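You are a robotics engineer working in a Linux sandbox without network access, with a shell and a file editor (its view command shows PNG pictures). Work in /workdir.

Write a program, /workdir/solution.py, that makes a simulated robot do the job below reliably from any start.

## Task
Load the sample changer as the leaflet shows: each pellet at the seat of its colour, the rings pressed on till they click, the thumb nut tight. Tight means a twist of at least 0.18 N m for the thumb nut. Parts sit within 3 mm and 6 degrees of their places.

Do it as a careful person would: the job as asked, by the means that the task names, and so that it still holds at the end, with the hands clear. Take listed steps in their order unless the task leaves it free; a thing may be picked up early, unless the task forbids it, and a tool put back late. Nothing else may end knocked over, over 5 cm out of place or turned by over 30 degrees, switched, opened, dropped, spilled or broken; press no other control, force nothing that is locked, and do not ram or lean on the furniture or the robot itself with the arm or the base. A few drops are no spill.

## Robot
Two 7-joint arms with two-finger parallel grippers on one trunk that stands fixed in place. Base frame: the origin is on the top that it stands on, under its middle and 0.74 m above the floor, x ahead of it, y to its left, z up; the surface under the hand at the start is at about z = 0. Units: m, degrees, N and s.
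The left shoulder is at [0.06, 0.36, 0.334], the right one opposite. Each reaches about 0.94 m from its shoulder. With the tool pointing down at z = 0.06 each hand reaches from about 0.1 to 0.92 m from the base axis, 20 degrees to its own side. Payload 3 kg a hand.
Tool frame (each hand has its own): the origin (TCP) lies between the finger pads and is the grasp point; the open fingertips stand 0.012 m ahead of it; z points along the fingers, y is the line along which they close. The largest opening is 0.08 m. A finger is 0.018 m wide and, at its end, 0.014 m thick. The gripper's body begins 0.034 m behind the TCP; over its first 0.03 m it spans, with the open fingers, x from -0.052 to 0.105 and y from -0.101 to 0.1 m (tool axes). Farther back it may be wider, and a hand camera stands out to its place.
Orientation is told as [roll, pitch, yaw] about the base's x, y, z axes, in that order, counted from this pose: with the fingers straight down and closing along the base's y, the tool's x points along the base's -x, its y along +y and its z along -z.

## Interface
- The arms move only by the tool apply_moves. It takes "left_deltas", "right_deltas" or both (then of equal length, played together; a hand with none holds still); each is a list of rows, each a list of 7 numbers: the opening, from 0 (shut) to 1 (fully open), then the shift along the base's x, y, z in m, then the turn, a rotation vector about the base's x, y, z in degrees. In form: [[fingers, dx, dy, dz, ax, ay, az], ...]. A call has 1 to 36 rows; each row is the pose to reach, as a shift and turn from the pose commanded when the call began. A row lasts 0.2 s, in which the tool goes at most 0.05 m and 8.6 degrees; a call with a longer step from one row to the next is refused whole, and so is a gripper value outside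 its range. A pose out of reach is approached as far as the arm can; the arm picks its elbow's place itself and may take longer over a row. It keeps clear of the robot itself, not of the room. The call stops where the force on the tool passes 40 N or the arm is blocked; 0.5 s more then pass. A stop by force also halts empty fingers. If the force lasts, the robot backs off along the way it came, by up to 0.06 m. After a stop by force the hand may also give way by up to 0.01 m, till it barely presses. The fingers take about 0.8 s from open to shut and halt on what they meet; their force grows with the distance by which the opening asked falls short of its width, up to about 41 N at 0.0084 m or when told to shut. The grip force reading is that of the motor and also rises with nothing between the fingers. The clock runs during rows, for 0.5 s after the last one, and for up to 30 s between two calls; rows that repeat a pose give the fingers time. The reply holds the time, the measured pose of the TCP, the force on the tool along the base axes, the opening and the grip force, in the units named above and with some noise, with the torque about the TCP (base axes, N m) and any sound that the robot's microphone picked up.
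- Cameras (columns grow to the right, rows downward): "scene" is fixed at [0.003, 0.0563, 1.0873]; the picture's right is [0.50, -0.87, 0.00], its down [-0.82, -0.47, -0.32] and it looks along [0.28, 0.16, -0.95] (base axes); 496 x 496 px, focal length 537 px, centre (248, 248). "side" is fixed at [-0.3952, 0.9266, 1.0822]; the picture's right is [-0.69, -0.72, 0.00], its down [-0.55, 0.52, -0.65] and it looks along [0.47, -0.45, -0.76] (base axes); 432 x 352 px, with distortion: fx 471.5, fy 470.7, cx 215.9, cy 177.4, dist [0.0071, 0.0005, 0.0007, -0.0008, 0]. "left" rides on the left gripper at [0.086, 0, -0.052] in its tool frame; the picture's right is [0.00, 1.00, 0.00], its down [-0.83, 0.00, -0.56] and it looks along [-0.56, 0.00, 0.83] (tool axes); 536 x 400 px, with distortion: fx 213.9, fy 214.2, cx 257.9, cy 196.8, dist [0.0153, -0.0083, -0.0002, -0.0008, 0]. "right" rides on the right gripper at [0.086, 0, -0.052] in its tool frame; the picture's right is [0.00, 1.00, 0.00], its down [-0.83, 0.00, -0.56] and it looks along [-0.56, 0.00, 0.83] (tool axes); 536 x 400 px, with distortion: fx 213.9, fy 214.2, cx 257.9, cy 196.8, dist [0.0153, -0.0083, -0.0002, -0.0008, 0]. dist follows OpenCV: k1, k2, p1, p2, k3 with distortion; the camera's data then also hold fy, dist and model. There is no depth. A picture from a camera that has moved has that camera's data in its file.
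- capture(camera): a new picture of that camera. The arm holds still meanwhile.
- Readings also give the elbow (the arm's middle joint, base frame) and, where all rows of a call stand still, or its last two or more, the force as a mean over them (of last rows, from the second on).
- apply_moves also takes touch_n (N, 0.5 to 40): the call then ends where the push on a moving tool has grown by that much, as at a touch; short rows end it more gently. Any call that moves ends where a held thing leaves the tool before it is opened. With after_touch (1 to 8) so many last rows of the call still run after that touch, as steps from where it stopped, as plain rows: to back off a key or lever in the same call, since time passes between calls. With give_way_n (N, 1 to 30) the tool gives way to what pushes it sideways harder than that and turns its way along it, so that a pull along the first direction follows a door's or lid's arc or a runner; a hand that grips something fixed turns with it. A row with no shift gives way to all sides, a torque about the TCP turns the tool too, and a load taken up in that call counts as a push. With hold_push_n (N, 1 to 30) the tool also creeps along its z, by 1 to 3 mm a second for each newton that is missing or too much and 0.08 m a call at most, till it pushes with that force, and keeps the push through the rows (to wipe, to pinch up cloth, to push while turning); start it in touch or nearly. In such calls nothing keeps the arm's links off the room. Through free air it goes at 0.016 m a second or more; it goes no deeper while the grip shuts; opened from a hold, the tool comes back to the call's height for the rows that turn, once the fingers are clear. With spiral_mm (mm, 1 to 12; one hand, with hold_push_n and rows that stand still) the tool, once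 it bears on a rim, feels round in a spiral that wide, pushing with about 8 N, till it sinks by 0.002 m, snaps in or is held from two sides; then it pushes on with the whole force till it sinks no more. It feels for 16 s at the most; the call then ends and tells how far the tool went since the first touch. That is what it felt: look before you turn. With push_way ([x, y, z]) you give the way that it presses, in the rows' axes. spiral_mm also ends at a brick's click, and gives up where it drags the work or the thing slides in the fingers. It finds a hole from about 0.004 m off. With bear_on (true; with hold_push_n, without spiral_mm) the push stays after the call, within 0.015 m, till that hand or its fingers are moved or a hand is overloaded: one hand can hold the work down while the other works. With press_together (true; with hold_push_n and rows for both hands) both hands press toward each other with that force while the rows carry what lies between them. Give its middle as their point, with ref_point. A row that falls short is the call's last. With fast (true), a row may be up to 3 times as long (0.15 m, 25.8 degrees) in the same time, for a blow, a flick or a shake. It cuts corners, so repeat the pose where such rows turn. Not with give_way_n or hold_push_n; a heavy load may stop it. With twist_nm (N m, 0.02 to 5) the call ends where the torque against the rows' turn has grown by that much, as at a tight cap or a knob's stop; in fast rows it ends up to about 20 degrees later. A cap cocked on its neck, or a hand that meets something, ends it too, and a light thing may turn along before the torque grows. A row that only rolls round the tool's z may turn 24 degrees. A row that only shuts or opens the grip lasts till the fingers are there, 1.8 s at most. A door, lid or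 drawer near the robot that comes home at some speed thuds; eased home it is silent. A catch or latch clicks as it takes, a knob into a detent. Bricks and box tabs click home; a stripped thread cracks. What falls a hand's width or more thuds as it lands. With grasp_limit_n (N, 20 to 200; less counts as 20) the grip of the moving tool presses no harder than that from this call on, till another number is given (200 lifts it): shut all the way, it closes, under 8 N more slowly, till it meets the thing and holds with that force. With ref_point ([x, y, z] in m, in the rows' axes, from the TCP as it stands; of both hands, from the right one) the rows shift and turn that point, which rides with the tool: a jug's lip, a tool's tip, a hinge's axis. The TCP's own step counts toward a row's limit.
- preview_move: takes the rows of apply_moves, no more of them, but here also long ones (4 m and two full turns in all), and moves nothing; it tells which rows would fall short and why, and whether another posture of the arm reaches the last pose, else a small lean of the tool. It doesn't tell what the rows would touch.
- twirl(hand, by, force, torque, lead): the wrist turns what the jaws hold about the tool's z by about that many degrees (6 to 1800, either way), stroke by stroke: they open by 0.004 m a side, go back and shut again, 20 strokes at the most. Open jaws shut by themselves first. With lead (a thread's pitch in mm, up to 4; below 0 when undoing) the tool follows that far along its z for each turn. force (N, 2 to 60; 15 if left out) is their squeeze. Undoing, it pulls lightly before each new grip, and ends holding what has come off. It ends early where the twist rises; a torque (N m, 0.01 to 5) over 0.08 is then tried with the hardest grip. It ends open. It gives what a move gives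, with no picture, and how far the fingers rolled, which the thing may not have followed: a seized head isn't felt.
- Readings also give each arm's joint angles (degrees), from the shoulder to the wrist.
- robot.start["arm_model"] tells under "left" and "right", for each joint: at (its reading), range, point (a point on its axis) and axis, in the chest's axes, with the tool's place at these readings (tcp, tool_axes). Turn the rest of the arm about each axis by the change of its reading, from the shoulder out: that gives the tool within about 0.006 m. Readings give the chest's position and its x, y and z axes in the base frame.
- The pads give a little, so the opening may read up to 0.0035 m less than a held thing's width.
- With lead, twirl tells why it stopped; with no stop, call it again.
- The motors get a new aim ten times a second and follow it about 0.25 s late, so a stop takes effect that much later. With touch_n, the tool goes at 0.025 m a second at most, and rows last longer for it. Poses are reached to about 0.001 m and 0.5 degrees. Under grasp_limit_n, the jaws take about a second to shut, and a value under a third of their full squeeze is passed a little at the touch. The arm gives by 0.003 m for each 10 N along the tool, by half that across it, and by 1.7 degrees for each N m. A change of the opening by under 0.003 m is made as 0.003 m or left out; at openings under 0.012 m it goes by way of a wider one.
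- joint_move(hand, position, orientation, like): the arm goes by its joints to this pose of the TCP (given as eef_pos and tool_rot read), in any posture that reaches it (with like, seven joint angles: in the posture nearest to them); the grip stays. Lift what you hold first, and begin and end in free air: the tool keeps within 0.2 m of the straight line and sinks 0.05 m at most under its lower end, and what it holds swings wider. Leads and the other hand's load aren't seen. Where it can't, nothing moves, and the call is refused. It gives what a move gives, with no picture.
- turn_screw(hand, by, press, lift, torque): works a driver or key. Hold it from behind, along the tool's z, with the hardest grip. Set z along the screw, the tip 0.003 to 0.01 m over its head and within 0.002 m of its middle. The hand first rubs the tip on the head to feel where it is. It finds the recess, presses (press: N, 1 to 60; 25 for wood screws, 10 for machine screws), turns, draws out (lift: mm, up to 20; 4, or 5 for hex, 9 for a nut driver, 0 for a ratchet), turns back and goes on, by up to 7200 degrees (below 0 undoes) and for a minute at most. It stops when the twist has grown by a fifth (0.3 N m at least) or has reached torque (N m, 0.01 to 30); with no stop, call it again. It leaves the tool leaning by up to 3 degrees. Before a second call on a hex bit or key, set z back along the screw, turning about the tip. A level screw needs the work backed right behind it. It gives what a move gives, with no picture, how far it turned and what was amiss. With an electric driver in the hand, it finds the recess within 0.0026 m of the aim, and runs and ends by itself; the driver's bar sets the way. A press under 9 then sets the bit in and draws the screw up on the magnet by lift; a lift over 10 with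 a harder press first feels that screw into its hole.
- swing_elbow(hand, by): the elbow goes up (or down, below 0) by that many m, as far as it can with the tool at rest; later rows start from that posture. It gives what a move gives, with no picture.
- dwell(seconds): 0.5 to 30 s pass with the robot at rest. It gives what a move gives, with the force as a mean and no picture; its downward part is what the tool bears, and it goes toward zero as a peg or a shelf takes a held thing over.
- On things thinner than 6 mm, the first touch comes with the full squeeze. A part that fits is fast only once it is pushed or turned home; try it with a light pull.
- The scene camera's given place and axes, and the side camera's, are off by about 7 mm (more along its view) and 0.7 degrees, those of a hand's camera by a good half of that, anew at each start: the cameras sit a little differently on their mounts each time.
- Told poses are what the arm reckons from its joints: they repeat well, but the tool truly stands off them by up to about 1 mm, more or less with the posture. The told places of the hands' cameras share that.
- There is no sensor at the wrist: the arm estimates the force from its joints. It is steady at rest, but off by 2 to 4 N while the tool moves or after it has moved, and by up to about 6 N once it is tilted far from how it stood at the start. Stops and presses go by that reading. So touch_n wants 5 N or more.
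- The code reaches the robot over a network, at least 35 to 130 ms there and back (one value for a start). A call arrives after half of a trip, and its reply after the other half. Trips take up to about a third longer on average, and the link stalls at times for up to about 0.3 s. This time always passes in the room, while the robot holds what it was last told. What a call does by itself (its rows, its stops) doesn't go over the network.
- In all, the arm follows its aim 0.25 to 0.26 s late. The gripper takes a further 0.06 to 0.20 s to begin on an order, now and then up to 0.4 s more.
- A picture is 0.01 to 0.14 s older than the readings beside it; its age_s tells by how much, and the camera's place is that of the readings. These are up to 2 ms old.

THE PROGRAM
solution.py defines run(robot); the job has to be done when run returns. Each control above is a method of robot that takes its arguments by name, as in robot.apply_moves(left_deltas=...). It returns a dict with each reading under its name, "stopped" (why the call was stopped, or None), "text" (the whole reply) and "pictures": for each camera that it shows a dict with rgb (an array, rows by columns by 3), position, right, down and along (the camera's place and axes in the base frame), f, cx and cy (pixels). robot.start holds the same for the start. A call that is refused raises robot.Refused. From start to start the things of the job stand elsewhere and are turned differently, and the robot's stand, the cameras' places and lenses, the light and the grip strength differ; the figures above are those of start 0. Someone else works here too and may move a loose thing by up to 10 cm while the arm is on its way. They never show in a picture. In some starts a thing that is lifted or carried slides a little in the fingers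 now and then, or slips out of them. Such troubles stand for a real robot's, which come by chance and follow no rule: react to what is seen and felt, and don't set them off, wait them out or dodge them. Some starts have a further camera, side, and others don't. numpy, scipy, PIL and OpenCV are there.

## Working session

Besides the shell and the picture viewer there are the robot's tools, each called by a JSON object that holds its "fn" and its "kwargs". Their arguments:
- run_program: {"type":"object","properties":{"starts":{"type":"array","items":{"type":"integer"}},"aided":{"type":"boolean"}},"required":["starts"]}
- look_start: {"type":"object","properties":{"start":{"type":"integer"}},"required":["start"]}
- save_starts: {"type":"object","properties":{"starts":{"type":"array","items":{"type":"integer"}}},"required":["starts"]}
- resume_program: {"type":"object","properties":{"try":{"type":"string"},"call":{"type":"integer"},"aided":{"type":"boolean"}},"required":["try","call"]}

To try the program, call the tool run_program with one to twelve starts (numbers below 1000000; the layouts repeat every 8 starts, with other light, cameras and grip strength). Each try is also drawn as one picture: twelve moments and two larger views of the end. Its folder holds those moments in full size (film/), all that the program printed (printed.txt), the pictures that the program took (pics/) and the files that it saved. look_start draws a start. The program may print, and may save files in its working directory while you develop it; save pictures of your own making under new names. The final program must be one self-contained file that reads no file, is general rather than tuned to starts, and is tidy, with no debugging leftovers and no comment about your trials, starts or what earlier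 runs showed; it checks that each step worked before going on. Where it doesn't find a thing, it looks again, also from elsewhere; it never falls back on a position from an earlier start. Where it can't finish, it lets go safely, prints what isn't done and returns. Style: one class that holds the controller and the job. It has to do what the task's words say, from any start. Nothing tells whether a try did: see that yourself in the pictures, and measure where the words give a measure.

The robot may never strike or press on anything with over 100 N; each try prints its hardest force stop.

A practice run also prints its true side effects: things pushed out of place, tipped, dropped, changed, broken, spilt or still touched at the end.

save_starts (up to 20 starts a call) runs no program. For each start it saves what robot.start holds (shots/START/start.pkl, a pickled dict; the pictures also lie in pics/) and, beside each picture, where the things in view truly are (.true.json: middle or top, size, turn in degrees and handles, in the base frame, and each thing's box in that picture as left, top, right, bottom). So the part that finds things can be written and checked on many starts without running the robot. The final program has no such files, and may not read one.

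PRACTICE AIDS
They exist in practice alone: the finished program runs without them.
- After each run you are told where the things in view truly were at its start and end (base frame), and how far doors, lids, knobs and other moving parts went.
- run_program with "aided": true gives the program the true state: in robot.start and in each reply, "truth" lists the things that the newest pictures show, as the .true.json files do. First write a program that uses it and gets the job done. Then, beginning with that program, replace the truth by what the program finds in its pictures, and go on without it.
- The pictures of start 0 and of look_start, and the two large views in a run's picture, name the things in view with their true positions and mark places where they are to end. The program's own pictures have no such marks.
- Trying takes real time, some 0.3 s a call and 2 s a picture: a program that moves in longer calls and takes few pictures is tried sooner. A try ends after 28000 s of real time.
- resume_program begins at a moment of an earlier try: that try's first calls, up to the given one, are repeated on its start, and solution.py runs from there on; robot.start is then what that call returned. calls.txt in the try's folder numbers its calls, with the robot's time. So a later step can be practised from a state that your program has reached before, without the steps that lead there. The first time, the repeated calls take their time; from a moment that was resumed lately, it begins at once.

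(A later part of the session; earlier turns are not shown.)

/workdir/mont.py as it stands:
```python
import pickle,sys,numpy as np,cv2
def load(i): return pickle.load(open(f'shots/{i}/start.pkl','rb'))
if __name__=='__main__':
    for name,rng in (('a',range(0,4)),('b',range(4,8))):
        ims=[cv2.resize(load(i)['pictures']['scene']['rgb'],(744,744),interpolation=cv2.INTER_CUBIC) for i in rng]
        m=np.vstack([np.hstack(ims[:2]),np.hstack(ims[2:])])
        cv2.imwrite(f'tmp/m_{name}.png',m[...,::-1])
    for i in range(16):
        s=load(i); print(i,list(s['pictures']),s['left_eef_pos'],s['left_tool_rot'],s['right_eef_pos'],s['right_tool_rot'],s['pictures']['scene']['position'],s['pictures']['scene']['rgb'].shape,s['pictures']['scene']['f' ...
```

{"fn": "look_start", "kwargs": {"start": 1}}

```text
time: 0.0
left_eef_pos: [0.6085, -0.0096, 0.3016]
left_tool_rot: [0.0, 0.0, 0.0]
left_ft_force: [0.0, 0.0, 0.0]
left_torque: [0.0, 0.0, 0.0]
left_gripper_width: 0.08
left_grasp_force: 0.0
left_joint angles: [33.8, 21.2, 0.3, 94.2, -0.1, 64.6, 34.1]
left_elbow: [0.219, 0.254, 0.599]
right_eef_pos: [0.3882, -0.5642, 0.3465]
right_tool_rot: [0.0, 0.1, 0.1]
right_ft_force: [0.0, 0.0, 0.0]
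right_torque: [0.0, 0.0, 0.0]
right_gripper_width: 0.08
right_grasp_force: 0.1
right_joint angles: [-32.5, -29.2, 0.5, 145.5, 0.2, 63.8, -32.2]
right_elbow: [-0.009, -0.3149, 0.6501]
chest position: [0.0001, 0.0001, 0.3342]
chest axes: [[1.0, 0.0002, 0.0], [-0.0002, 1.0, 0.0], [0.0, 0.0, 1.0]]
pictures: runs/002_start1/pics/000_scene.png, runs/002_start1/pics/000_right.png, runs/002_start1/pics/000_left.png, runs/002_start1/pics/000_side.png
```

View /workdir/runs/002_start1/pics/000_side.png

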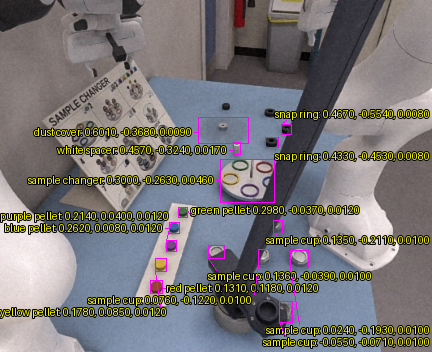

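```bash
cd /workdir; python3 -c "
from mont import *
ims=[cv2.resize(load(i)['pictures']['side']['rgb'],(756,616),interpolation=cv2.INTER_CUBIC) for i in (0,1,2,5)]
m=np.vstack([np.hstack(ims[:2]),np.hstack(ims[2:])])
cv2.imwrite('tmp/m_a.png',m[...,::-1])
"
```

```text
(no output)
```

View /workdir/tmp/m_a.png

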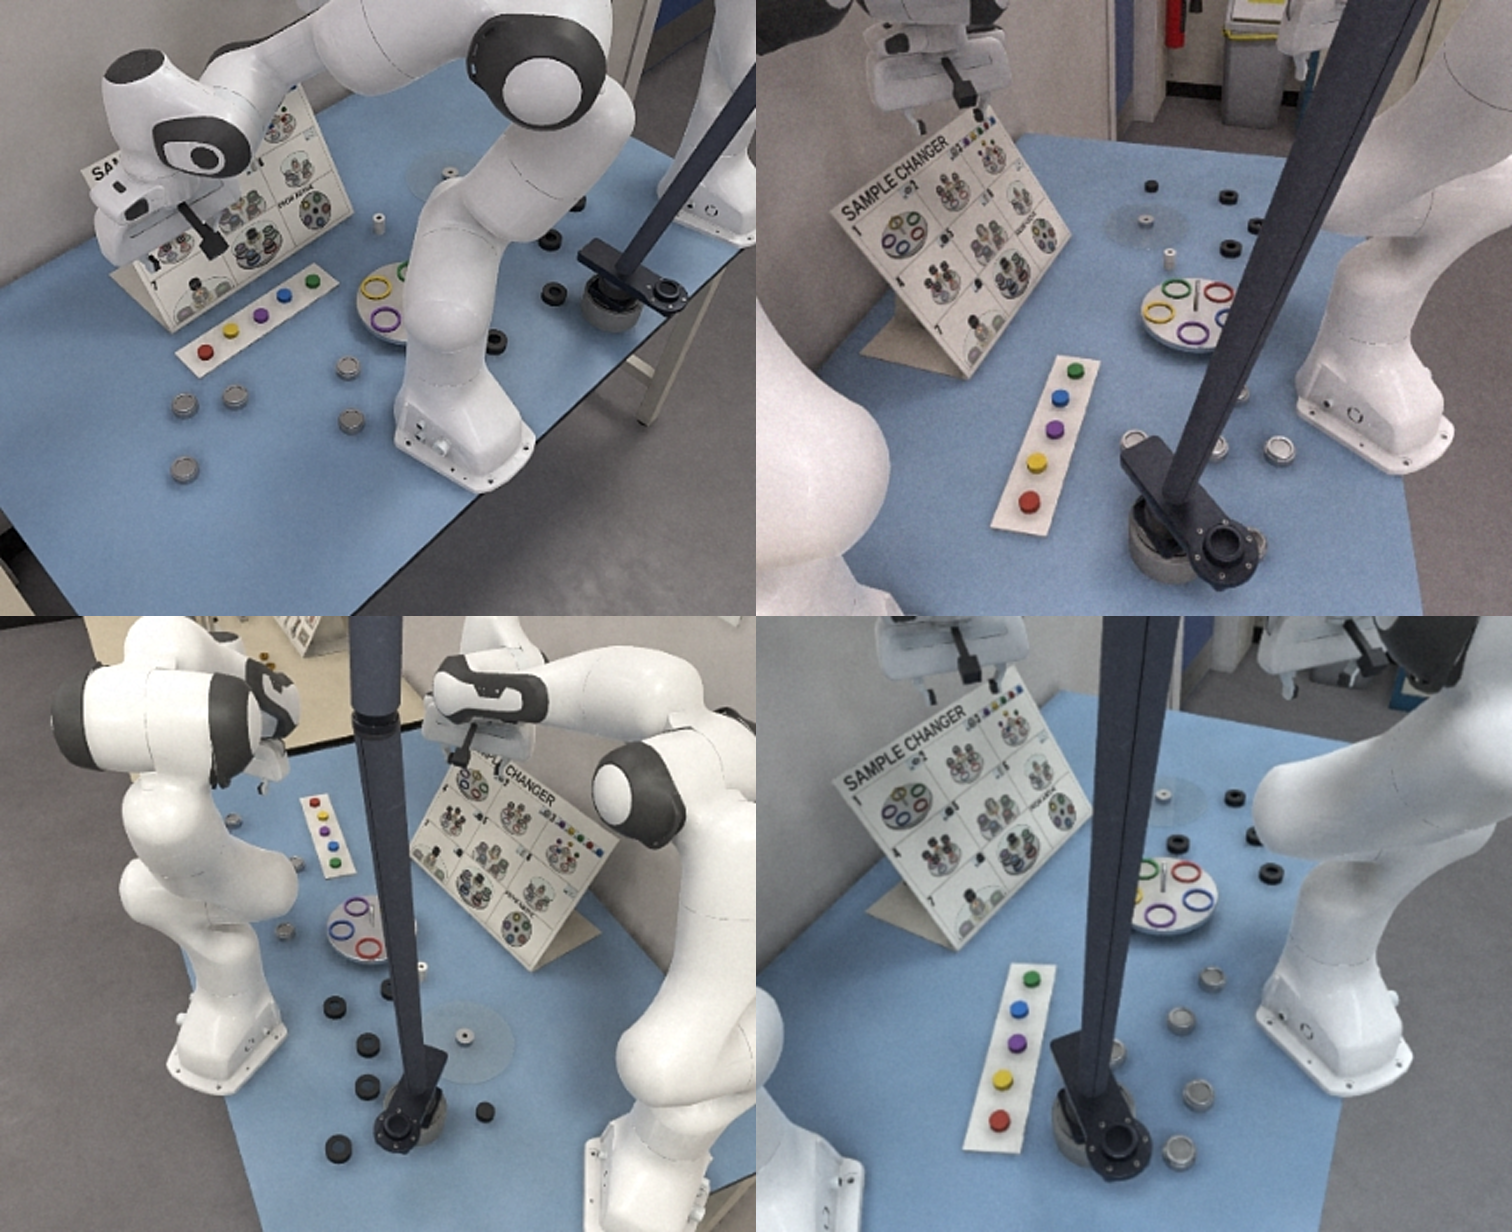

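```bash
cd /workdir; cat > geo.py <<'E'
import numpy as np
def ray(p,u,v):
    d=p['along']+p['right']*(u-p['cx'])/p['f']+p['down']*(v-p['cy'])/p.get('fy',p['f'])
    return d
def hit(p,u,v,z=0):
    d=ray(p,u,v); return p['position']+d*(z-p['position'][2])/d[2]
def tri(obs):
    A=np.zeros((3,3));b=np.zeros(3)
    for p,u,v in obs:
        d=ray(p,u,v);d/=np.linalg.norm(d);M=np.eye(3)-np.outer(d,d);A+=M;b+=M@p['position']
    return np.linalg.solve(A,b)
E
python3 -c "
from mont import *; from geo import *
s=load(0);p=s['pictures']['scene'];q=s['pictures']['side']
print(hit(p,237/1.5,190/1.5),hit(p,483/1.5,307/1.5))
print(hit(q,172/1.75,332/1.75),hit(q,354/1.75,212/1.75))
print(tri([(p,560/1.5,113/1.5),(s['pictures']['right'],338,248)]))
print('pole', tri([(p,445/1.5,606/1.5),(q,590/1.75,238/1.75)]))
s=load(2);p=s['pictures']['scene'];q=s['pictures']['side']
print('pole', tri([(p,233/1.5,(1318-744)/1.5),(q,425/1.75,(1043-616)/1.75)]),tri([(p,233/1.5,(1352-744)/1.5),(q,447/1.75,(1051-616)/1.75)]),tri([(p,120/1.5,(1342-744)/1.5),(q,397/1.75,(1127-616)/1.75)]))
"
cat > solution.py <<'E'
import os, time, pickle
import numpy as np
from scipy.spatial.transform import Rotation as Rot
R0=np.diag([-1.,1.,-1.])
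def rmat(rpy): return Rot.from_euler('xyz',rpy,degrees=True).as_matrix()@R0
class C:
    def __init__(s,robot):
        s.r=robot; s.last=robot.start
        s.p={h:np.array(robot.start[h+'_eef_pos']) for h in('left','right')}
        s.R={h:rmat(robot.start[h+'_tool_rot']) for h in('left','right')}
    def go(s,h,p,rpy,g=1.0,**kw):
        p=np.array(p,float);R=rmat(rpy)
        d=p-s.p[h]; w=Rot.from_matrix(R@s.R[h].T).as_rotvec(degrees=True)
        n=int(max(1,np.ceil(np.linalg.norm(d)/0.04),np.ceil(np.linalg.norm(w)/8)))
        rows=[[g,*(d*k/n),*(w*k/n)] for k in range(1,n+1)]
        t=time.time()
        o=s.r.apply_moves(**{h+'_deltas':rows},**kw)
        s.p[h]=p;s.R[h]=R;s.last=o
        print('GO',h,p,rpy,'real',round(time.time()-t,2),list(o.keys()),list(o['pictures'].keys()));print(o['text'])
        return o
    def cap(s,h):
        t=time.time()
        o=s.r.capture(camera=h)
        print('CAP',round(time.time()-t,2),list(o.keys()),o['text'])
        return o
def run(robot):
    print(os.getcwd(),os.listdir('.'),os.path.exists('/workdir/geo.py'),dir(robot))
    c=C(robot)
    c.go('right',[0.45,-0.3,0.36],[0,0,0])
    c.go('left',[0.36,0.38,0.28],[0,0,0])
    c.go('left',[0.40,0.38,0.22],[0,-20,0]); c.cap('left')
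    for y in (0.5,0.38,0.26):
        c.go('left',[0.47,y,0.24],[0,-20,0]); c.cap('left')
    for y in (0.26,0.38,0.5):
        c.go('left',[0.43,y,0.14],[0,-15,0]); c.cap('left')
    c.go('left',[0.35,0.3,0.2],[0,0,0]); c.cap('left')
    print(robot.preview_move(left_deltas=[[1,-0.2,0,-0.15,0,0,0],[1,-0.26,-0.1,-0.19,0,0,0]]))
    print(robot.preview_move(right_deltas=[[1,-0.365,0.346,-0.35,0,0,0]]))
E
```

```text
[0.47621237 0.56823472 0.        ] [0.49084905 0.14871136 0.        ]
[0.48445571 0.56762141 0.        ] [0.49180137 0.14212459 0.        ]
[0.66312167 0.16780058 0.23682242]
pole [0.0749641  0.00248092 0.13223673]
pole [0.08008051 0.02348799 0.09179931] [ 0.075914   -0.01903143  0.09898116] [-0.07878429  0.00785527  0.09949945]
```

{"fn": "run_program", "kwargs": {"starts": [0]}}

```text
start 0: the program ran to its end; ended at 16 s after 20 calls; force stops 0; side effects: none; picture: runs/003_start0/film.png
truly, at the start (base frame, m): sample changer middle [0.237, 0.25, 0.046], turned -103.0 degrees; sample cup middle [0.214, 0.411, 0.01], turned -94.0 degrees; blue pellet middle [0.404, 0.387, 0.012], turned -91.0 degrees; sample cup middle [0.136, 0.476, 0.01], turned -80.0 degrees; red pellet middle [0.397, 0.558, 0.012], turned -91.0 degrees; sample cup middle [0.295, 0.576, 0.01], turned -92.0 degrees; green pellet middle [0.395, 0.33, 0.012], turned -91.0 degrees; sample cup middle [0.336, 0.642, 0.01], turned -117.0 degrees; yellow pellet middle [0.405, 0.501, 0.012], turned -91.0 degrees; sample cup middle [0.243, 0.707, 0.01], turned -108.0 degrees; purple pellet middle [0.396, 0.444, 0.012], turned -91.0 degrees; white spacer middle [0.416, 0.149, 0.017], turned -103.0 degrees; dust cover middle [0.425, -0.055, 0.009], turned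 -74.0 degrees; snap ring middle [0.088, 0.202, 0.008], turned 167.0 degrees; snap ring middle [0.26, -0.012, 0.008], turned -179.0 degrees; snap ring middle [0.085, 0.046, 0.008], turned 169.0 degrees
truly, at the end (base frame, m): sample changer middle [0.237, 0.25, 0.046], turned -103.0 degrees; sample cup middle [0.214, 0.411, 0.01], turned -94.0 degrees; blue pellet middle [0.404, 0.387, 0.012], turned -91.0 degrees; sample cup middle [0.136, 0.476, 0.01], turned -80.0 degrees; red pellet middle [0.397, 0.558, 0.012], turned -91.0 degrees; sample cup middle [0.295, 0.576, 0.01], turned -92.0 degrees; green pellet middle [0.395, 0.33, 0.012], turned -91.0 degrees; sample cup middle [0.336, 0.642, 0.01], turned -117.0 degrees; yellow pellet middle [0.405, 0.501, 0.012], turned -91.0 degrees; sample cup middle [0.243, 0.707, 0.01], turned -108.0 degrees; purple pellet middle [0.396, 0.444, 0.012], turned -91.0 degrees; white spacer middle [0.416, 0.149, 0.017], turned -103.0 degrees; dust cover middle [0.425, -0.055, 0.009], turned -74.0 degrees; snap ring middle [0.088, 0.202, 0.008], turned 167.0 degrees; snap ring middle [0.26, -0.012, 0.008], turned -179.0 degrees; snap ring middle [0.085, 0.046, 0.008], turned 169.0 degrees
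.0]
right_ft_force: [-0.8, -0.5, -0.8]
right_torque: [-0.17, 0.09, 0.05]
right_gripper_width: 0.0801
right_grasp_force: 0.0
right_joint angles: [21.1, -28.8, -11.0, 142.7, -5.8, 65.8, 13.9]
right_elbow: [-0.01, -0.404, 0.6499]
left joints allow a turn about the tool's z of: [160.0, -190.0]
chest position: [0.0001, 0.0001, 0.3339]
chest axes: [[1.0, 0.0, 0.0], [0.0, 1.0, 0.0], [0.0, 0.0, 1.0]]
CAP 0.48 ['stopped', 'text', 'taken', 'pictures'] taken
GO left [0.35 0.3  0.2 ] [0, 0, 0] real 0.84 ['stopped', 'text', 'time', 'left_eef_pos', 'left_tool_rot', 'left_ft_force', 'left_torque', 'left_gripper_width', 'left_grasp_force', 'left_joint angles', 'left_elbow', 'right_eef_pos', 'right_tool_rot', 'right_ft_force', 'right_torque', 'right_gripper_width', 'right_grasp_force', 'right_joint angles', 'right_elbow', "left joints allow a turn about the tool's z of", 'chest position', 'chest axes', 'pictures'] []
time: 15.7
left_eef_pos: [0.3497, 0.2995, 0.1996]
left_tool_rot: [0.2, -0.1, 0.3]
left_ft_force: [1.0, -0.7, -0.2]
left_torque: [0.06, 0.29, 0.21]
left_gripper_width: 0.0801
left_grasp_force: 0.1
left_joint angles: [-29.2, -45.9, 50.8, 169.8, 44.1, 52.6, -18.9]
left_elbow: [-0.0749, 0.2109, 0.5921]
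right_eef_pos: [0.4498, -0.2995, 0.3597]
right_tool_rot: [0.0, 0.0, 0.0]
right_ft_force: [-1.1, -0.6, -0.2]
right_torque: [-0.2, 0.02, 0.07]
right_gripper_width: 0.0801
right_grasp_force: 0.0
right_joint angles: [21.1, -28.8, -11.0, 142.7, -5.8, 65.8, 13.8]
right_elbow: [-0.01, -0.404, 0.6499]
left joints allow a turn about the tool's z of: [260.0, -140.0]
chest position: [-0.0, 0.0001, 0.3339]
chest axes: [[1.0, 0.0, 0.0], [0.0, 1.0, 0.0], [0.0, 0.0, 1.0]]
CAP 0.66 ['stopped', 'text', 'taken', 'pictures'] taken
{'stopped': None, 'text': 'left hand would fall short: row 1, 2 (row 1: joint 4 at its end (1 is at the shoulder); short by 0.2 m and 0.0 degrees; no clear posture reaches the last pose from here)', 'left hand would fall short': 'row 1, 2 (row 1: joint 4 at its end (1 is at the shoulder); short by 0.2 m and 0.0 degrees; no clear posture reaches the last pose from here)', 'pictures': {}}
{'stopped': None, 'text': "right hand would fall short: row 1 (row 1: the arm would meet the robot's body; short by 0.066 m and 0.0 degrees; another posture of the arm reaches the last pose)", 'right hand would fall short': "row 1 (row 1: the arm would meet the robot's body; short by 0.066 m and 0.0 degrees; another posture of the arm reaches the last pose)", 'pictures': {}}
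```

```bash
cd /workdir; ls runs/003_start0 runs/003_start0/*/; head -c 2500 runs/003_start0/printed.txt; grep -E "^GO|^CAP" runs/003_start0/printed.txt | cut -c1-80; cat runs/003_start0/calls.txt
```

```text
runs/003_start0:
calls.txt
film
film.png
pics
printed.txt
solution.py

runs/003_start0/film/:
00_0s.png
01_0s.png
02_6s.png
03_6s.png
04_6s.png
05_11s.png
06_11s.png
07_16s.png
08_16s.png
09_16s.png
10_16s.png
11_16s.png

runs/003_start0/pics/:
000_left.json
000_left.png
000_right.json
000_right.png
000_scene.json
000_scene.png
000_side.json
000_side.png
005_left.json
005_left.png
007_left.json
007_left.png
009_left.json
009_left.png
011_left.json
011_left.png
014_left.json
014_left.png
016_left.json
016_left.png
018_left.json
018_left.png
021_left.json
021_left.png
/workdir/runs/003_start0 ['.link', 'solution.py', 'printed.txt', 'pics'] True ['Refused', '__class__', '__delattr__', '__dict__', '__dir__', '__doc__', '__eq__', '__firstlineno__', '__format__', '__ge__', '__getattr__', '__getattribute__', '__getstate__', '__gt__', '__hash__', '__init__', '__init_subclass__', '__le__', '__lt__', '__module__', '__ne__', '__new__', '__reduce__', '__reduce_ex__', '__repr__', '__setattr__', '__sizeof__', '__static_attributes__', '__str__', '__subclasshook__', '__weakref__', '_answer', '_n', 'start']
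GO right [ 0.45 -0.3   0.36] [0, 0, 0] real 1.11 ['stopped', 'text', 'time', 'left_eef_pos', 'left_tool_rot', 'left_ft_force', 'left_torque', 'left_gripper_width', 'left_grasp_force', 'left_joint angles', 'left_elbow', 'right_eef_pos', 'right_tool_rot', 'right_ft_force', 'right_torque', 'right_gripper_width', 'right_grasp_force', 'right_joint angles', 'right_elbow', "right joints allow a turn about the tool's z of", 'chest position', 'chest axes', 'pictures'] []
time: 2.6
left_eef_pos: [0.3732, 0.5652, 0.2789]
left_tool_rot: [0.0, -0.1, 0.0]
left_ft_force: [1.4, -0.7, 0.6]
left_torque: [-0.1, 0.23, 0.15]
left_gripper_width: 0.0801
left_grasp_force: 0.1
left_joint angles: [-35.6, -26.9, 2.4, 154.2, 1.4, 52.6, -34.3]
left_elbow: [0.0062, 0.3169, 0.6531]
right_eef_pos: [0.4499, -0.2998, 0.3596]
right_tool_rot: [0.2, 0.0, 0.0]
right_ft_force: [0.6, -1.4, 0.4]
right_torque: [-0.1, 0.28, 0.04]
right_gripper_width: 0.0801
right_grasp_force: 0.1
right_joint angles: [21.1, -28.9, -11.1, 142.8, -5.7, 65.6, 13.7]
right_elbow: [-0.0109, -0.4039, 0.6499]
right joints allow a turn about the tool's z of: [160.0, -270.0]
chest position: [0.0001, 0.0001, 0.3339]
chest axes: [[1.0, -0.0001, 0.0], [0.0001, 1.0, 0.0], [0.0, 0.0, 1.0]]
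GO left [0.36 0.38 0.28] [0, 0, 0] real 0.7 ['stopped', 'text', 'time', 'left_eef_pos', 'left_tool_rot', 'left_ft_force', 'left_torque', 'left_gripper_width', 'left_grasp_force', 'left_joint angles', 'left_elbow', 'right_eef_pos', 'right_tool_rot', 'right_ft_force', 'right_torque', 'right_gripper_width', 'right_grasp_force', 'right_joint angles', 'right_elbow', "left joints allow a turn about the tool's z of", 'chest position', 'chest axes', 'pictures'] []
time: 4.1
left_eef_pos: [0.3589, 0.3805, 0.2801]
left_tool_rot: [0.3, -0.1, 0.1]
left_ft_force: [1.5, 0.3, 0.5]
left_torque: [0.02, 0.11, 0.25]
left_gripper_width: 0.0801
left_grasp_force: 0.0
left_joint angles: [-20.4, -45.4, 17.4, 165.2, 14.0, 59.4, -15.1]
left_elbowGO right [ 0.45 -0.3   0.36] [0, 0, 0] real 1.11 ['stopped', 'text', 'time', 'le
GO left [0.36 0.38 0.28] [0, 0, 0] real 0.7 ['stopped', 'text', 'time', 'left_ee
GO left [0.4  0.38 0.22] [0, -20, 0] real 0.6 ['stopped', 'text', 'time', 'left_
CAP 0.99 ['stopped', 'text', 'taken', 'pictures'] taken
GO left [0.47 0.5  0.24] [0, -20, 0] real 0.57 ['stopped', 'text', 'time', 'left
CAP 0.41 ['stopped', 'text', 'taken', 'pictures'] taken
GO left [0.47 0.38 0.24] [0, -20, 0] real 0.59 ['stopped', 'text', 'time', 'left
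CAP 0.43 ['stopped', 'text', 'taken', 'pictures'] taken
GO left [0.47 0.26 0.24] [0, -20, 0] real 0.55 ['stopped', 'text', 'time', 'left
CAP 0.43 ['stopped', 'text', 'taken', 'pictures'] taken
GO left [0.43 0.26 0.14] [0, -15, 0] real 0.55 ['stopped', 'text', 'time', 'left
CAP 0.52 ['stopped', 'text', 'taken', 'pictures'] taken
GO left [0.43 0.38 0.14] [0, -15, 0] real 0.54 ['stopped', 'text', 'time', 'left
CAP 0.44 ['stopped', 'text', 'taken', 'pictures'] taken
GO left [0.43 0.5  0.14] [0, -15, 0] real 0.79 ['stopped', 'text', 'time', 'left
CAP 0.48 ['stopped', 'text', 'taken', 'pictures'] taken
GO left [0.35 0.3  0.2 ] [0, 0, 0] real 0.84 ['stopped', 'text', 'time', 'left_e
CAP 0.66 ['stopped', 'text', 'taken', 'pictures'] taken
1 2.6 s apply_moves
2 4.1 s apply_moves
3 5.5 s apply_moves
4 5.5 s capture
5 6.9 s apply_moves
6 6.9 s capture
7 8.2 s apply_moves
8 8.3 s capture
9 9.5 s apply_moves
10 9.5 s capture
11 10.7 s apply_moves
12 10.7 s capture
13 11.9 s apply_moves
14 11.9 s capture
15 13.8 s apply_moves
16 13.9 s capture
17 15.7 s apply_moves
18 15.8 s capture
19 15.9 s preview_move
20 15.9 s preview_move
```

```bash
cd /workdir; python3 -c "
import cv2,numpy as np
d='runs/003_start0/pics/'
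ims=[cv2.resize(cv2.imread(d+f'{n:03d}_left.png')[::-1,::-1],(1072,800),interpolation=cv2.INTER_CUBIC) for n in (9,16)]
cv2.imwrite('tmp/a.png',np.vstack(ims))
ims=[cv2.resize(cv2.imread(d+f'{n:03d}_left.png')[::-1,::-1],(1072,800),interpolation=cv2.INTER_CUBIC) for n in (5,21)]
cv2.imwrite('tmp/b.png',np.vstack(ims))
"
```

```text
(no output)
```

View /workdir/tmp/a.png

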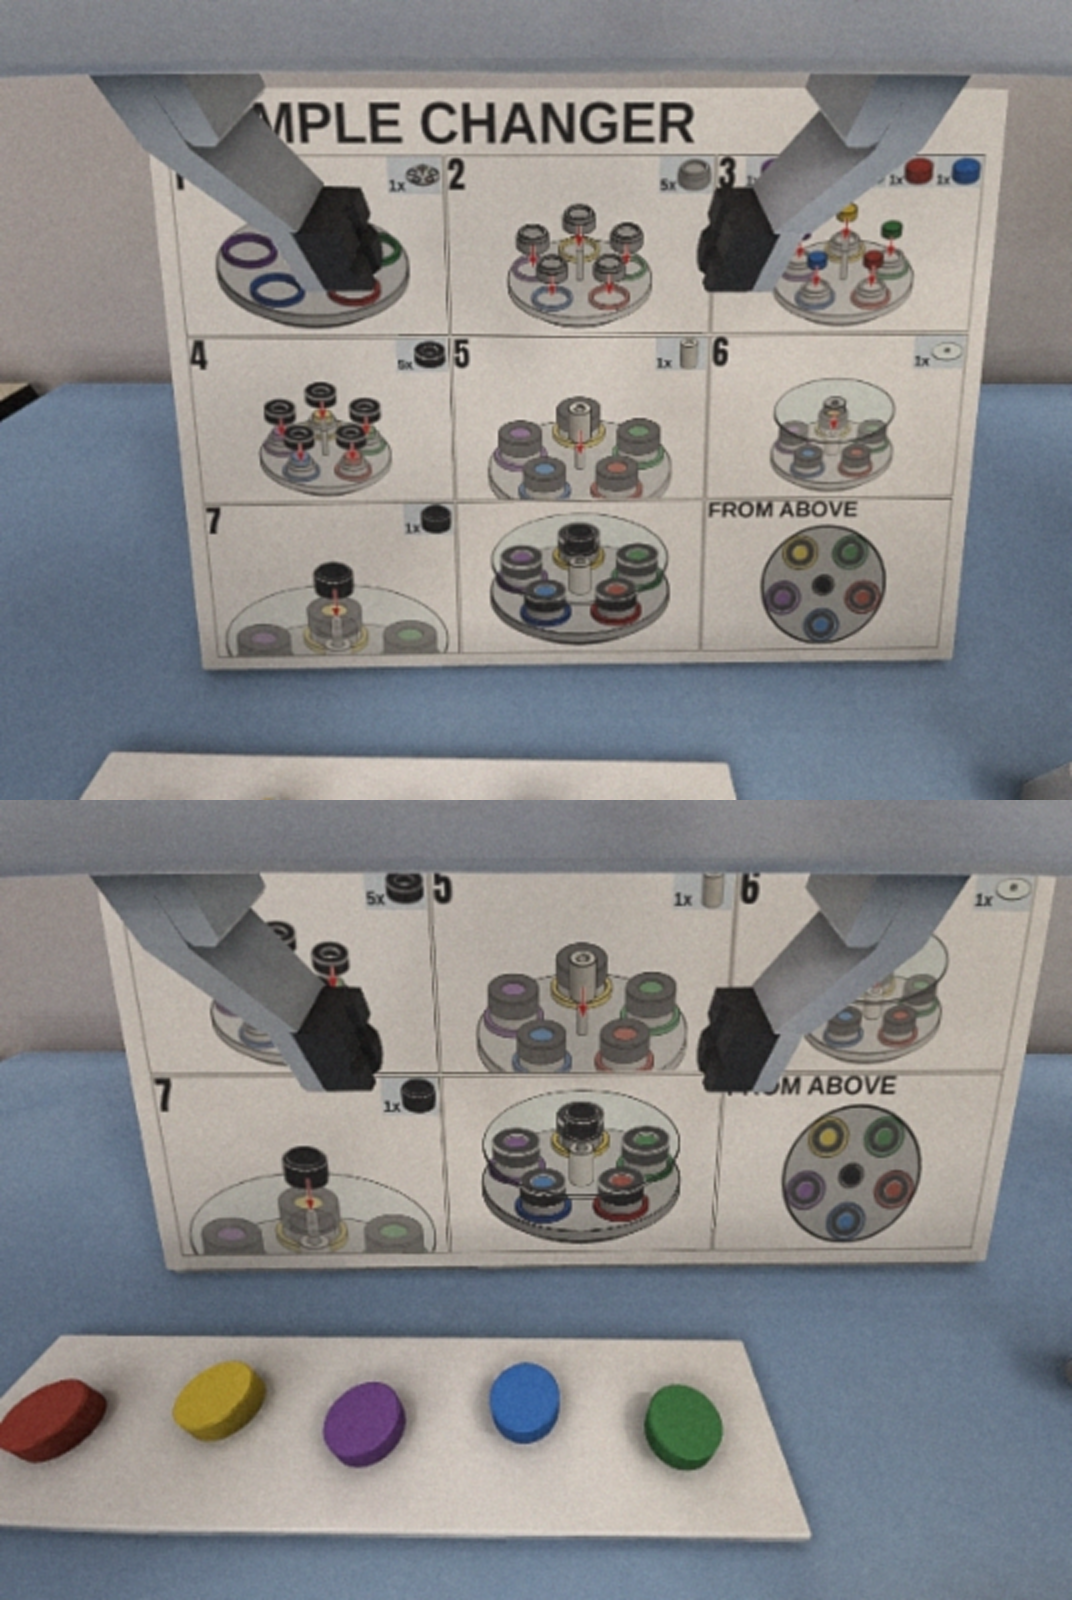

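View /workdir/tmp/b.png

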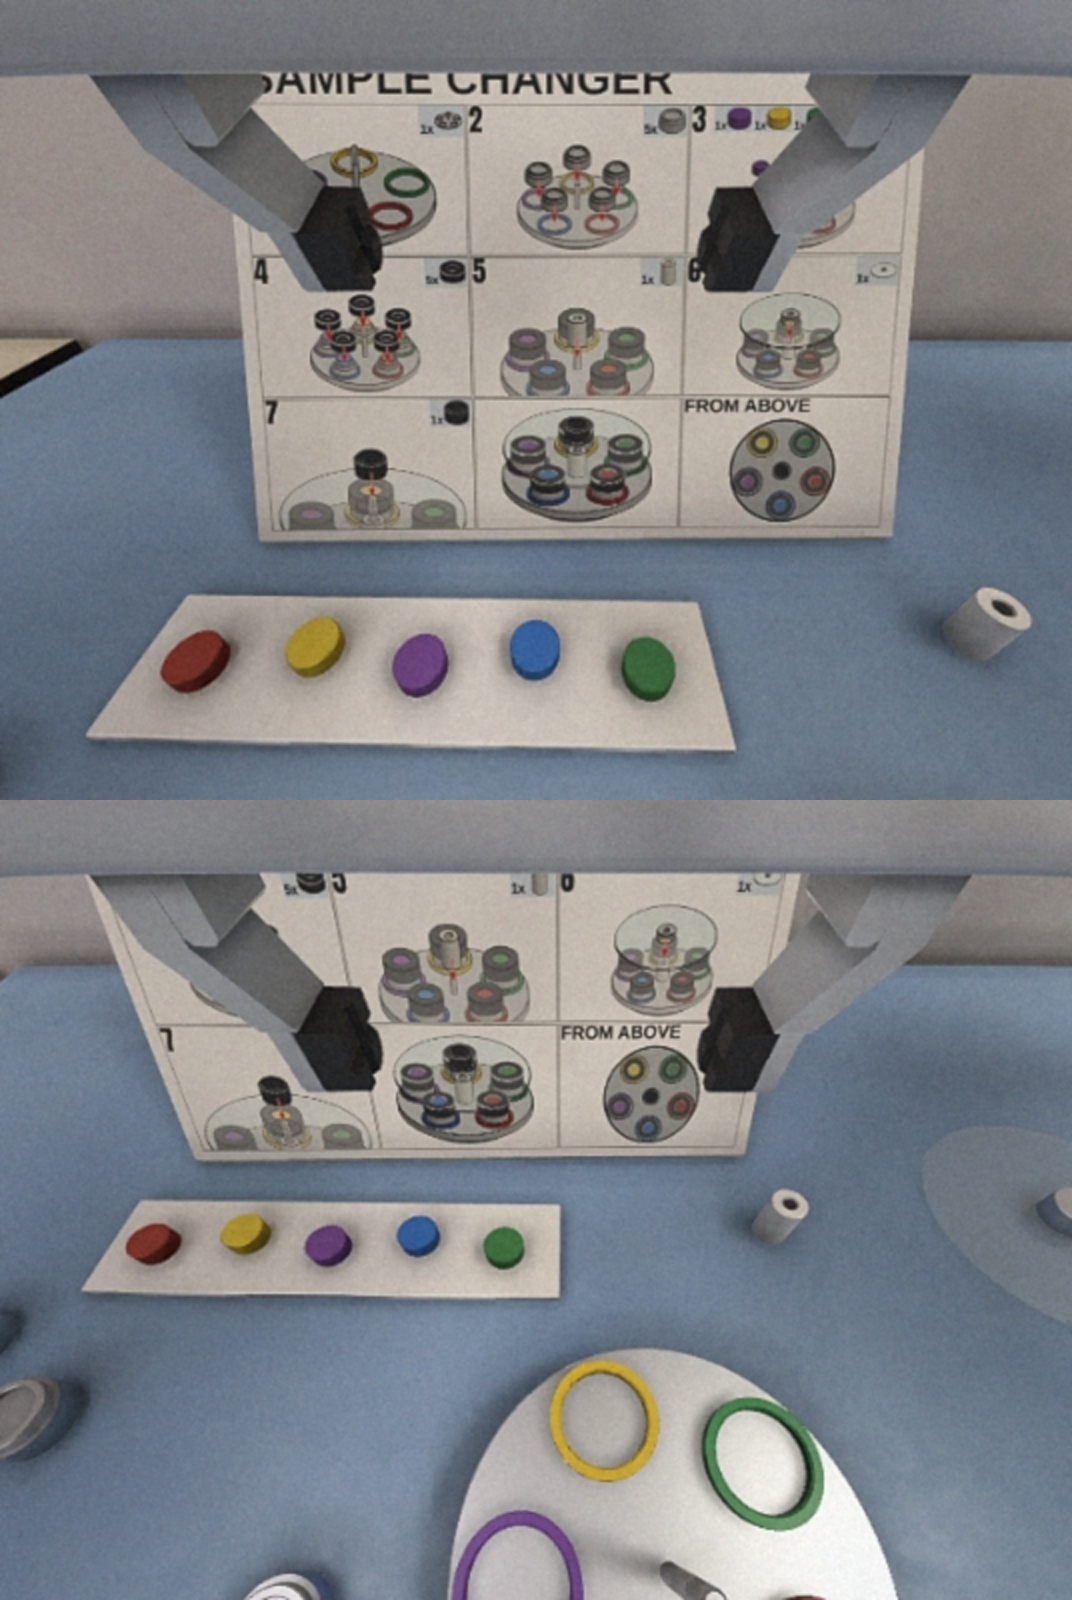

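```bash
cd /workdir; cat > dev0.py <<'E'
import os, time, pickle
import numpy as np
from scipy.spatial.transform import Rotation as Rot
R0=np.diag([-1.,1.,-1.])
def rmat(rpy): return Rot.from_euler('xyz',rpy,degrees=True).as_matrix()@R0
class C:
    def __init__(s,robot):
        s.r=robot; s.last=robot.start; s.log=[]
        s.p={h:np.array(robot.start[h+'_eef_pos']) for h in('left','right')}
        s.R={h:rmat(robot.start[h+'_tool_rot']) for h in('left','right')}
        s.g={'left':1.,'right':1.}
    def brief(s,h,o):
        print('  t',o['time'],o[h+'_eef_pos'],o[h+'_tool_rot'],'F',o[h+'_ft_force'],'T',o[h+'_torque'],'w',o[h+'_gripper_width'],o[h+'_grasp_force'],'q',o[h+'_joint angles'],'STOP' if o['stopped'] else '',o['stopped'] or '',
          {k:v for k,v in o.items() if not k.startswith(('left_','right_','chest')) and k not in('text','time','pictures','stopped','truth') and 'allow' not in k})
    def go(s,h,p,rpy,g=None,hold=0,step=0.04,**kw):
        if g is None: g=s.g[h]
        s.g[h]=g
        p=np.array(p,float);R=rmat(rpy)
        d=p-s.p[h]; w=Rot.from_matrix(R@s.R[h].T).as_rotvec(degrees=True)
        n=int(max(1,np.ceil(np.linalg.norm(d)/step),np.ceil(np.linalg.norm(w)/8)))
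        rows=[[g,*(d*k/n),*(w*k/n)] for k in range(1,n+1)]
        rows+= [rows[-1]]*hold
        t=time.time()
        o=s.r.apply_moves(**{h+'_deltas':rows},**kw)
        s.p[h]=p;s.R[h]=R;s.last=o
        if o['stopped'] or np.linalg.norm(o[h+'_eef_pos']-p)>0.004:
            s.p[h]=np.array(o[h+'_eef_pos']); s.R[h]=rmat(o[h+'_tool_rot'])
        print('GO',h,p.round(4),rpy,'real',round(time.time()-t,2)); s.brief(h,o)
        return o
    def jm(s,h,p,rpy,**kw):
        t=time.time()
        try:
            o=s.r.joint_move(hand=h,position=list(p),orientation=list(rpy),**kw)
        except s.r.Refused as e:
            print('JM refused',p,rpy,e); return None
        s.p[h]=np.array(p,float);s.R[h]=rmat(rpy);s.last=o
        print('JM',h,p,rpy,'real',round(time.time()-t,2)); s.brief(h,o)
        return o
    def cap(s,h,tag=''):
        o=s.r.capture(camera=h)
        pic=o['pictures'][h]
        s.log.append(dict(tag=tag,cam=h,pic=pic,state={k:v for k,v in s.last.items() if k not in('pictures','text')}))
        return pic
    def save(s):
        pickle.dump(s.log,open('log.pkl','wb'))
    def look(s,h,t,yaw,pitch,dist,tag='',g=None,back=0.0):
        R=rmat([0,pitch,yaw])
        along=R@np.array([-0.56,0,0.83]); 
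        cam=np.array(t)-along*dist+R@np.array([-0.83,0,-0.56])*back
        s.go(h,cam-R@np.array([0.086,0,-0.052]),[0,pitch,yaw],g=g,hold=2)
        return s.cap(h,tag)
E
cat > solution.py <<'E'
import sys; sys.path.insert(0,'/workdir')
from dev0 import *
def run(robot):
    c=C(robot)
    c.go('left',[0.35,0.65,0.27],[0,0,30])
    c.go('right',[0.36,0.1,0.30],[0,0,45])
    ch=[0.345,0.223,0.02]
    for yaw,pitch,d in ((45,0,0.24),(45,20,0.24),(0,15,0.24),(-30,15,0.26),(90,15,0.24),(135,15,0.24),(180,15,0.24),(135,0,0.21),(90,-15,0.21),(70,30,0.22)):
        c.look('right',ch,yaw,pitch,d,'changer')
    c.go('right',[0.28,0.15,0.2],[0,0,90])
    for name,t in (('ring',[0.228,0.133,0.01]),('spacer',[0.283,0.095,0.02]),('cover',[0.176,-0.028,0.01])):
        for yaw,pitch,d in ((150,20,0.14),(150,0,0.13)):
            c.look('right',t,yaw,pitch,d,name)
        c.go('right',[t[0],t[1],0.065],[0,0,150],hold=2); c.cap('right',name)
        c.go('right',[t[0],t[1],0.03],[0,0,150],hold=2); c.cap('right',name)
        c.go('right',[t[0],t[1],0.12],[0,0,150])
    c.go('right',[0.3,-0.1,0.2],[0,0,150]); c.cap('right','pole')
    c.go('right',[0.3,-0.1,0.2],[0,-40,160]); c.cap('right','pole')
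    c.go('right',[0.25,-0.2,0.1],[0,-30,130]); c.cap('right','pole')
    c.go('right',[0.35,-0.3,0.25],[0,0,0]); c.cap('scene')
    t=[0.548,0.665,0.01]
    for yaw,pitch,d in ((30,20,0.14),(30,0,0.13)):
        c.look('left',t,yaw,pitch,d,'cup')
    for z in (0.06,0.035,0.02):
        c.go('left',[t[0],t[1],z],[0,0,30],hold=2); c.cap('left','cup')
    c.go('left',[t[0],t[1],0.2],[0,0,30],hold=2)
    for g in (0.75,0.5,0.25,0):
        c.go('left',[t[0],t[1],0.2],[0,0,30],g=g,hold=5); c.cap('left','fingers')
    c.go('left',[0.33,0.25,0.25],[0,0,0],g=1)
    c.go('right',[0.33,0.02,0.22],[0,-50,90]); c.cap('right','hand')
    c.go('left',[0.33,0.25,0.25],[0,0,90],g=1); c.cap('right','hand')
    c.go('left',[0.33,0.25,0.25],[0,0,-90],g=1); c.cap('right','hand')
    c.go('left',[0.33,0.25,0.25],[0,0,-180],g=1); c.cap('right','hand')
    c.save()
E
```

```text
(no output)
```

{"fn": "run_program", "kwargs": {"starts": [2]}}

```text
start 2: the program ran to its end; ended at 95 s after 86 calls; force stops 1, the hardest at 40 N; side effects: none; picture: runs/004_start2/film.png
truly, at the start (base frame, m): sample changer middle [0.345, 0.223, 0.046], turned -144.0 degrees; sample cup middle [0.279, 0.385, 0.01], turned -133.0 degrees; blue pellet middle [0.555, 0.409, 0.012], turned -142.0 degrees; sample cup middle [0.351, 0.442, 0.01], turned -100.0 degrees; red pellet middle [0.685, 0.52, 0.012], turned -142.0 degrees; sample cup middle [0.458, 0.541, 0.01], turned -124.0 degrees; green pellet middle [0.505, 0.38, 0.012], turned -142.0 degrees; sample cup middle [0.469, 0.46, 0.01], turned -114.0 degrees; yellow pellet middle [0.645, 0.479, 0.012], turned -142.0 degrees; sample cup middle [0.548, 0.665, 0.01], turned -141.0 degrees; purple pellet middle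 [0.595, 0.45, 0.012], turned -142.0 degrees; white spacer middle [0.283, 0.095, 0.017], turned -148.0 degrees; dust cover middle [0.176, -0.028, 0.009], turned -135.0 degrees; snap ring middle [0.148, 0.212, 0.008], turned 163.0 degrees; snap ring middle [0.228, 0.133, 0.008], turned 149.0 degrees; snap ring middle [0.096, 0.124, 0.008], turned 114.0 degrees
truly, at the end (base frame, m): sample changer middle [0.345, 0.223, 0.046], turned -144.0 degrees; sample cup middle [0.279, 0.385, 0.01], turned -133.0 degrees; blue pellet middle [0.555, 0.409, 0.012], turned -142.0 degrees; sample cup middle [0.351, 0.442, 0.01], turned -100.0 degrees; red pellet middle [0.685, 0.52, 0.012], turned -142.0 degrees; sample cup middle [0.458, 0.541, 0.01], turned -124.0 degrees; green pellet middle [0.505, 0.38, 0.012], turned -142.0 degrees; sample cup middle [0.469, 0.46, 0.01], turned -114.0 degrees; yellow pellet middle [0.645, 0.479, 0.012], turned -142.0 degrees; sample cup middle [0.548, 0.665, 0.01], turned -141.0 degrees; purple pellet middle [0.595, 0.45, 0.012], turned -142.0 degrees; white spacer middle [0.283, 0.095, 0.017], turned -148.0 degrees; dust cover middle [0.176, -0.028, 0.009], turned -135.0 degrees; snap ring middle [0.148, 0.212, 0.008], turned 163.0 degrees; snap ring middle [0.228, 0.133, 0.008], turned 149.0 degrees; snap ring middle [0.096, 0.124, 0.008], turned 114.0 degrees
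s so far': '1, the hardest at 40 N'}
GO left [0.548 0.665 0.2  ] [0, 0, 30] real 0.98
  t 69.4 [0.5476, 0.6648, 0.2003] [-0.1, 0.0, 29.9] F [0.8, -0.4, -1.2] T [0.13, 0.01, -0.1] w 0.0801 0.0 q [-31.2, 14.2, -0.9, 120.8, 0.4, 45.1, -2.5]   {'stops so far': '1, the hardest at 40 N'}
GO left [0.548 0.665 0.2  ] [0, 0, 30] real 0.89
  t 71.6 [0.5476, 0.6648, 0.2002] [-0.1, 0.0, 29.9] F [0.6, -0.4, -1.3] T [0.13, -0.01, -0.11] w 0.0599 0.1 q [-31.2, 14.2, -0.8, 120.8, 0.4, 45.1, -2.5]   {'stops so far': '1, the hardest at 40 N'}
GO left [0.548 0.665 0.2  ] [0, 0, 30] real 0.96
  t 74.0 [0.5476, 0.6649, 0.2001] [-0.1, 0.0, 29.9] F [0.6, -0.7, -1.2] T [0.16, 0.0, -0.11] w 0.04 0.1 q [-31.2, 14.2, -0.9, 120.8, 0.4, 45.1, -2.5]   {'stops so far': '1, the hardest at 40 N'}
GO left [0.548 0.665 0.2  ] [0, 0, 30] real 0.93
  t 76.3 [0.5476, 0.6649, 0.2001] [-0.1, 0.0, 29.9] F [0.7, -0.5, -1.2] T [0.14, 0.0, -0.1] w 0.0199 0.1 q [-31.2, 14.2, -0.9, 120.8, 0.4, 45.1, -2.5]   {'stops so far': '1, the hardest at 40 N'}
GO left [0.548 0.665 0.2  ] [0, 0, 30] real 0.86
  t 78.4 [0.5476, 0.6649, 0.2] [-0.1, 0.0, 29.9] F [0.6, -0.6, -1.3] T [0.15, -0.01, -0.1] w 0.0 22.7 q [-31.2, 14.2, -0.9, 120.8, 0.4, 45.0, -2.5]   {'stops so far': '1, the hardest at 40 N'}
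GO left [0.33 0.25 0.25] [0, 0, 0] real 1.35
  t 81.5 [0.3289, 0.2507, 0.2497] [0.0, -0.3, 0.0] F [1.4, 1.0, -0.9] T [-0.11, 0.17, -0.15] w 0.0801 0.1 q [2.5, -45.6, 22.5, 169.4, 19.3, 55.2, 7.5]   {'stops so far': '1, the hardest at 40 N'}
GO right [0.33 0.02 0.22] [0, -50, 90] real 0.92
  t 83.5 [0.3295, 0.0215, 0.2212] [0.1, -50.1, 90.1] F [0.1, 0.3, -0.4] T [-0.14, 0.07, 0.15] w 0.0801 0.1 q [-33.1, -65.5, 80.7, 156.9, 121.2, 84.7, -110.2]   {'stops so far': '1, the hardest at 40 N'}
GO left [0.33 0.25 0.25] [0, 0, 90] real 1.33
  t 86.6 [0.3294, 0.2502, 0.25] [-0.2, -0.4, 89.9] F [2.0, -0.1, -0.6] T [-0.02, 0.15, -0.05] w 0.0801 0.1 q [-15.0, -53.0, 41.3, 167.5, 36.0, 62.5, 84.3]   {'stops so far': '1, the hardest at 40 N'}
GO left [0.33 0.25 0.25] [0, 0, -90] real 2.18
  t 91.9 [0.3296, 0.2501, 0.2504] [-0.5, -0.2, -90.2] F [1.1, -1.1, -0.1] T [0.16, 0.15, -0.11] w 0.0801 0.1 q [19.6, -42.4, 2.7, 169.3, 2.7, 53.4, -70.2]   {'stops so far': '1, the hardest at 40 N'}
GO left [0.33 0.25 0.25] [0, 0, -180] real 1.3
  t 95.0 [0.3294, 0.2501, 0.2504] [-0.5, -0.1, 179.6] F [1.9, -0.5, -1.2] T [0.21, 0.16, -0.17] w 0.0801 0.1 q [36.5, -43.7, -16.1, 169.1, -14.1, 54.6, -147.3]   {'stops so far': '1, the hardest at 40 N'}
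```

```bash
cd /workdir; grep -B3 -A2 STOP runs/004_start2/printed.txt | cut -c1-330; cat > show.py <<'E'
import pickle,sys,cv2,numpy as np
def tile(ims,cols,out):
    h=max(i.shape[0] for i in ims);w=max(i.shape[1] for i in ims)
    ims=[np.pad(i,((0,h-i.shape[0]),(0,w-i.shape[1]),(0,0))) for i in ims]
    while len(ims)%cols: ims.append(np.zeros_like(ims[0]))
    cv2.imwrite(out,np.vstack([np.hstack(ims[i:i+cols]) for i in range(0,len(ims),cols)])[...,::-1])
def up(im,s): return cv2.resize(np.ascontiguousarray(im),None,fx=s,fy=s,interpolation=cv2.INTER_CUBIC)
def lab(im,t):
    im=im.copy();cv2.putText(im,str(t),(3,14),0,0.5,(255,255,0),1);return im
E
python3 -c "
from show import *
L=pickle.load(open('runs/004_start2/log.pkl','rb'))
print([(i,l['tag']) for i,l in enumerate(L)])
tile([lab(l['pic']['rgb'][::-1,::-1],i) for i,l in enumerate(L) if i in(0,1,4,7,9,10,13,14,17,18,21,26,27,30,22)],3,'tmp/a.png')
tile([lab(l['pic']['rgb'][::-1,::-1],i) for i,l in enumerate(L) if i in(23,24,35,36,37,38)],3,'tmp/b.png')
"
```

```text
GO right [0.283 0.095 0.065] [0, 0, 150] real 0.52
  t 41.8 [0.2828, 0.0951, 0.0646] [0.0, 0.2, 150.1] F [0.3, 1.5, -0.5] T [-0.23, 0.0, 0.2] w 0.0801 0.1 q [30.3, 26.4, 30.0, 133.8, -30.8, 26.2, -64.3]   {}
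GO right [0.283 0.095 0.03 ] [0, 0, 150] real 0.64
  t 42.9 [0.2834, 0.0954, 0.0425] [-0.2, 0.2, 150.2] F [-0.4, -0.2, 2.1] T [0.17, 0.03, 0.13] w 0.0798 0.1 q [32.6, 29.7, 27.0, 132.7, -34.0, 23.9, -62.0] STOP stopped in row 3 (right hand): the force on the tool passed its limit at 40 N (the readings are from after the stop); the commanded pose is now the measured one {'stops s
GO right [0.283 0.095 0.12 ] [0, 0, 150] real 0.66
  t 44.0 [0.2826, 0.0954, 0.119] [0.1, 0.0, 150.0] F [-0.6, 2.3, -0.3] T [-0.19, -0.03, 0.06] w 0.0801 0.0 q [24.2, 18.5, 37.8, 135.4, -21.9, 31.7, -70.5]   {'stops so far': '1, the hardest at 40 N'}
[(0, 'changer'), (1, 'changer'), (2, 'changer'), (3, 'changer'), (4, 'changer'), (5, 'changer'), (6, 'changer'), (7, 'changer'), (8, 'changer'), (9, 'changer'), (10, 'ring'), (11, 'ring'), (12, 'ring'), (13, 'ring'), (14, 'spacer'), (15, 'spacer'), (16, 'spacer'), (17, 'spacer'), (18, 'cover'), (19, 'cover'), (20, 'cover'), (21, 'cover'), (22, 'pole'), (23, 'pole'), (24, 'pole'), (25, ''), (26, 'cup'), (27, 'cup'), (28, 'cup'), (29, 'cup'), (30, 'cup'), (31, 'fingers'), (32, 'fingers'), (33, 'fingers'), (34, 'fingers'), (35, 'hand'), (36, 'hand'), (37, 'hand'), (38, 'hand')]
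```

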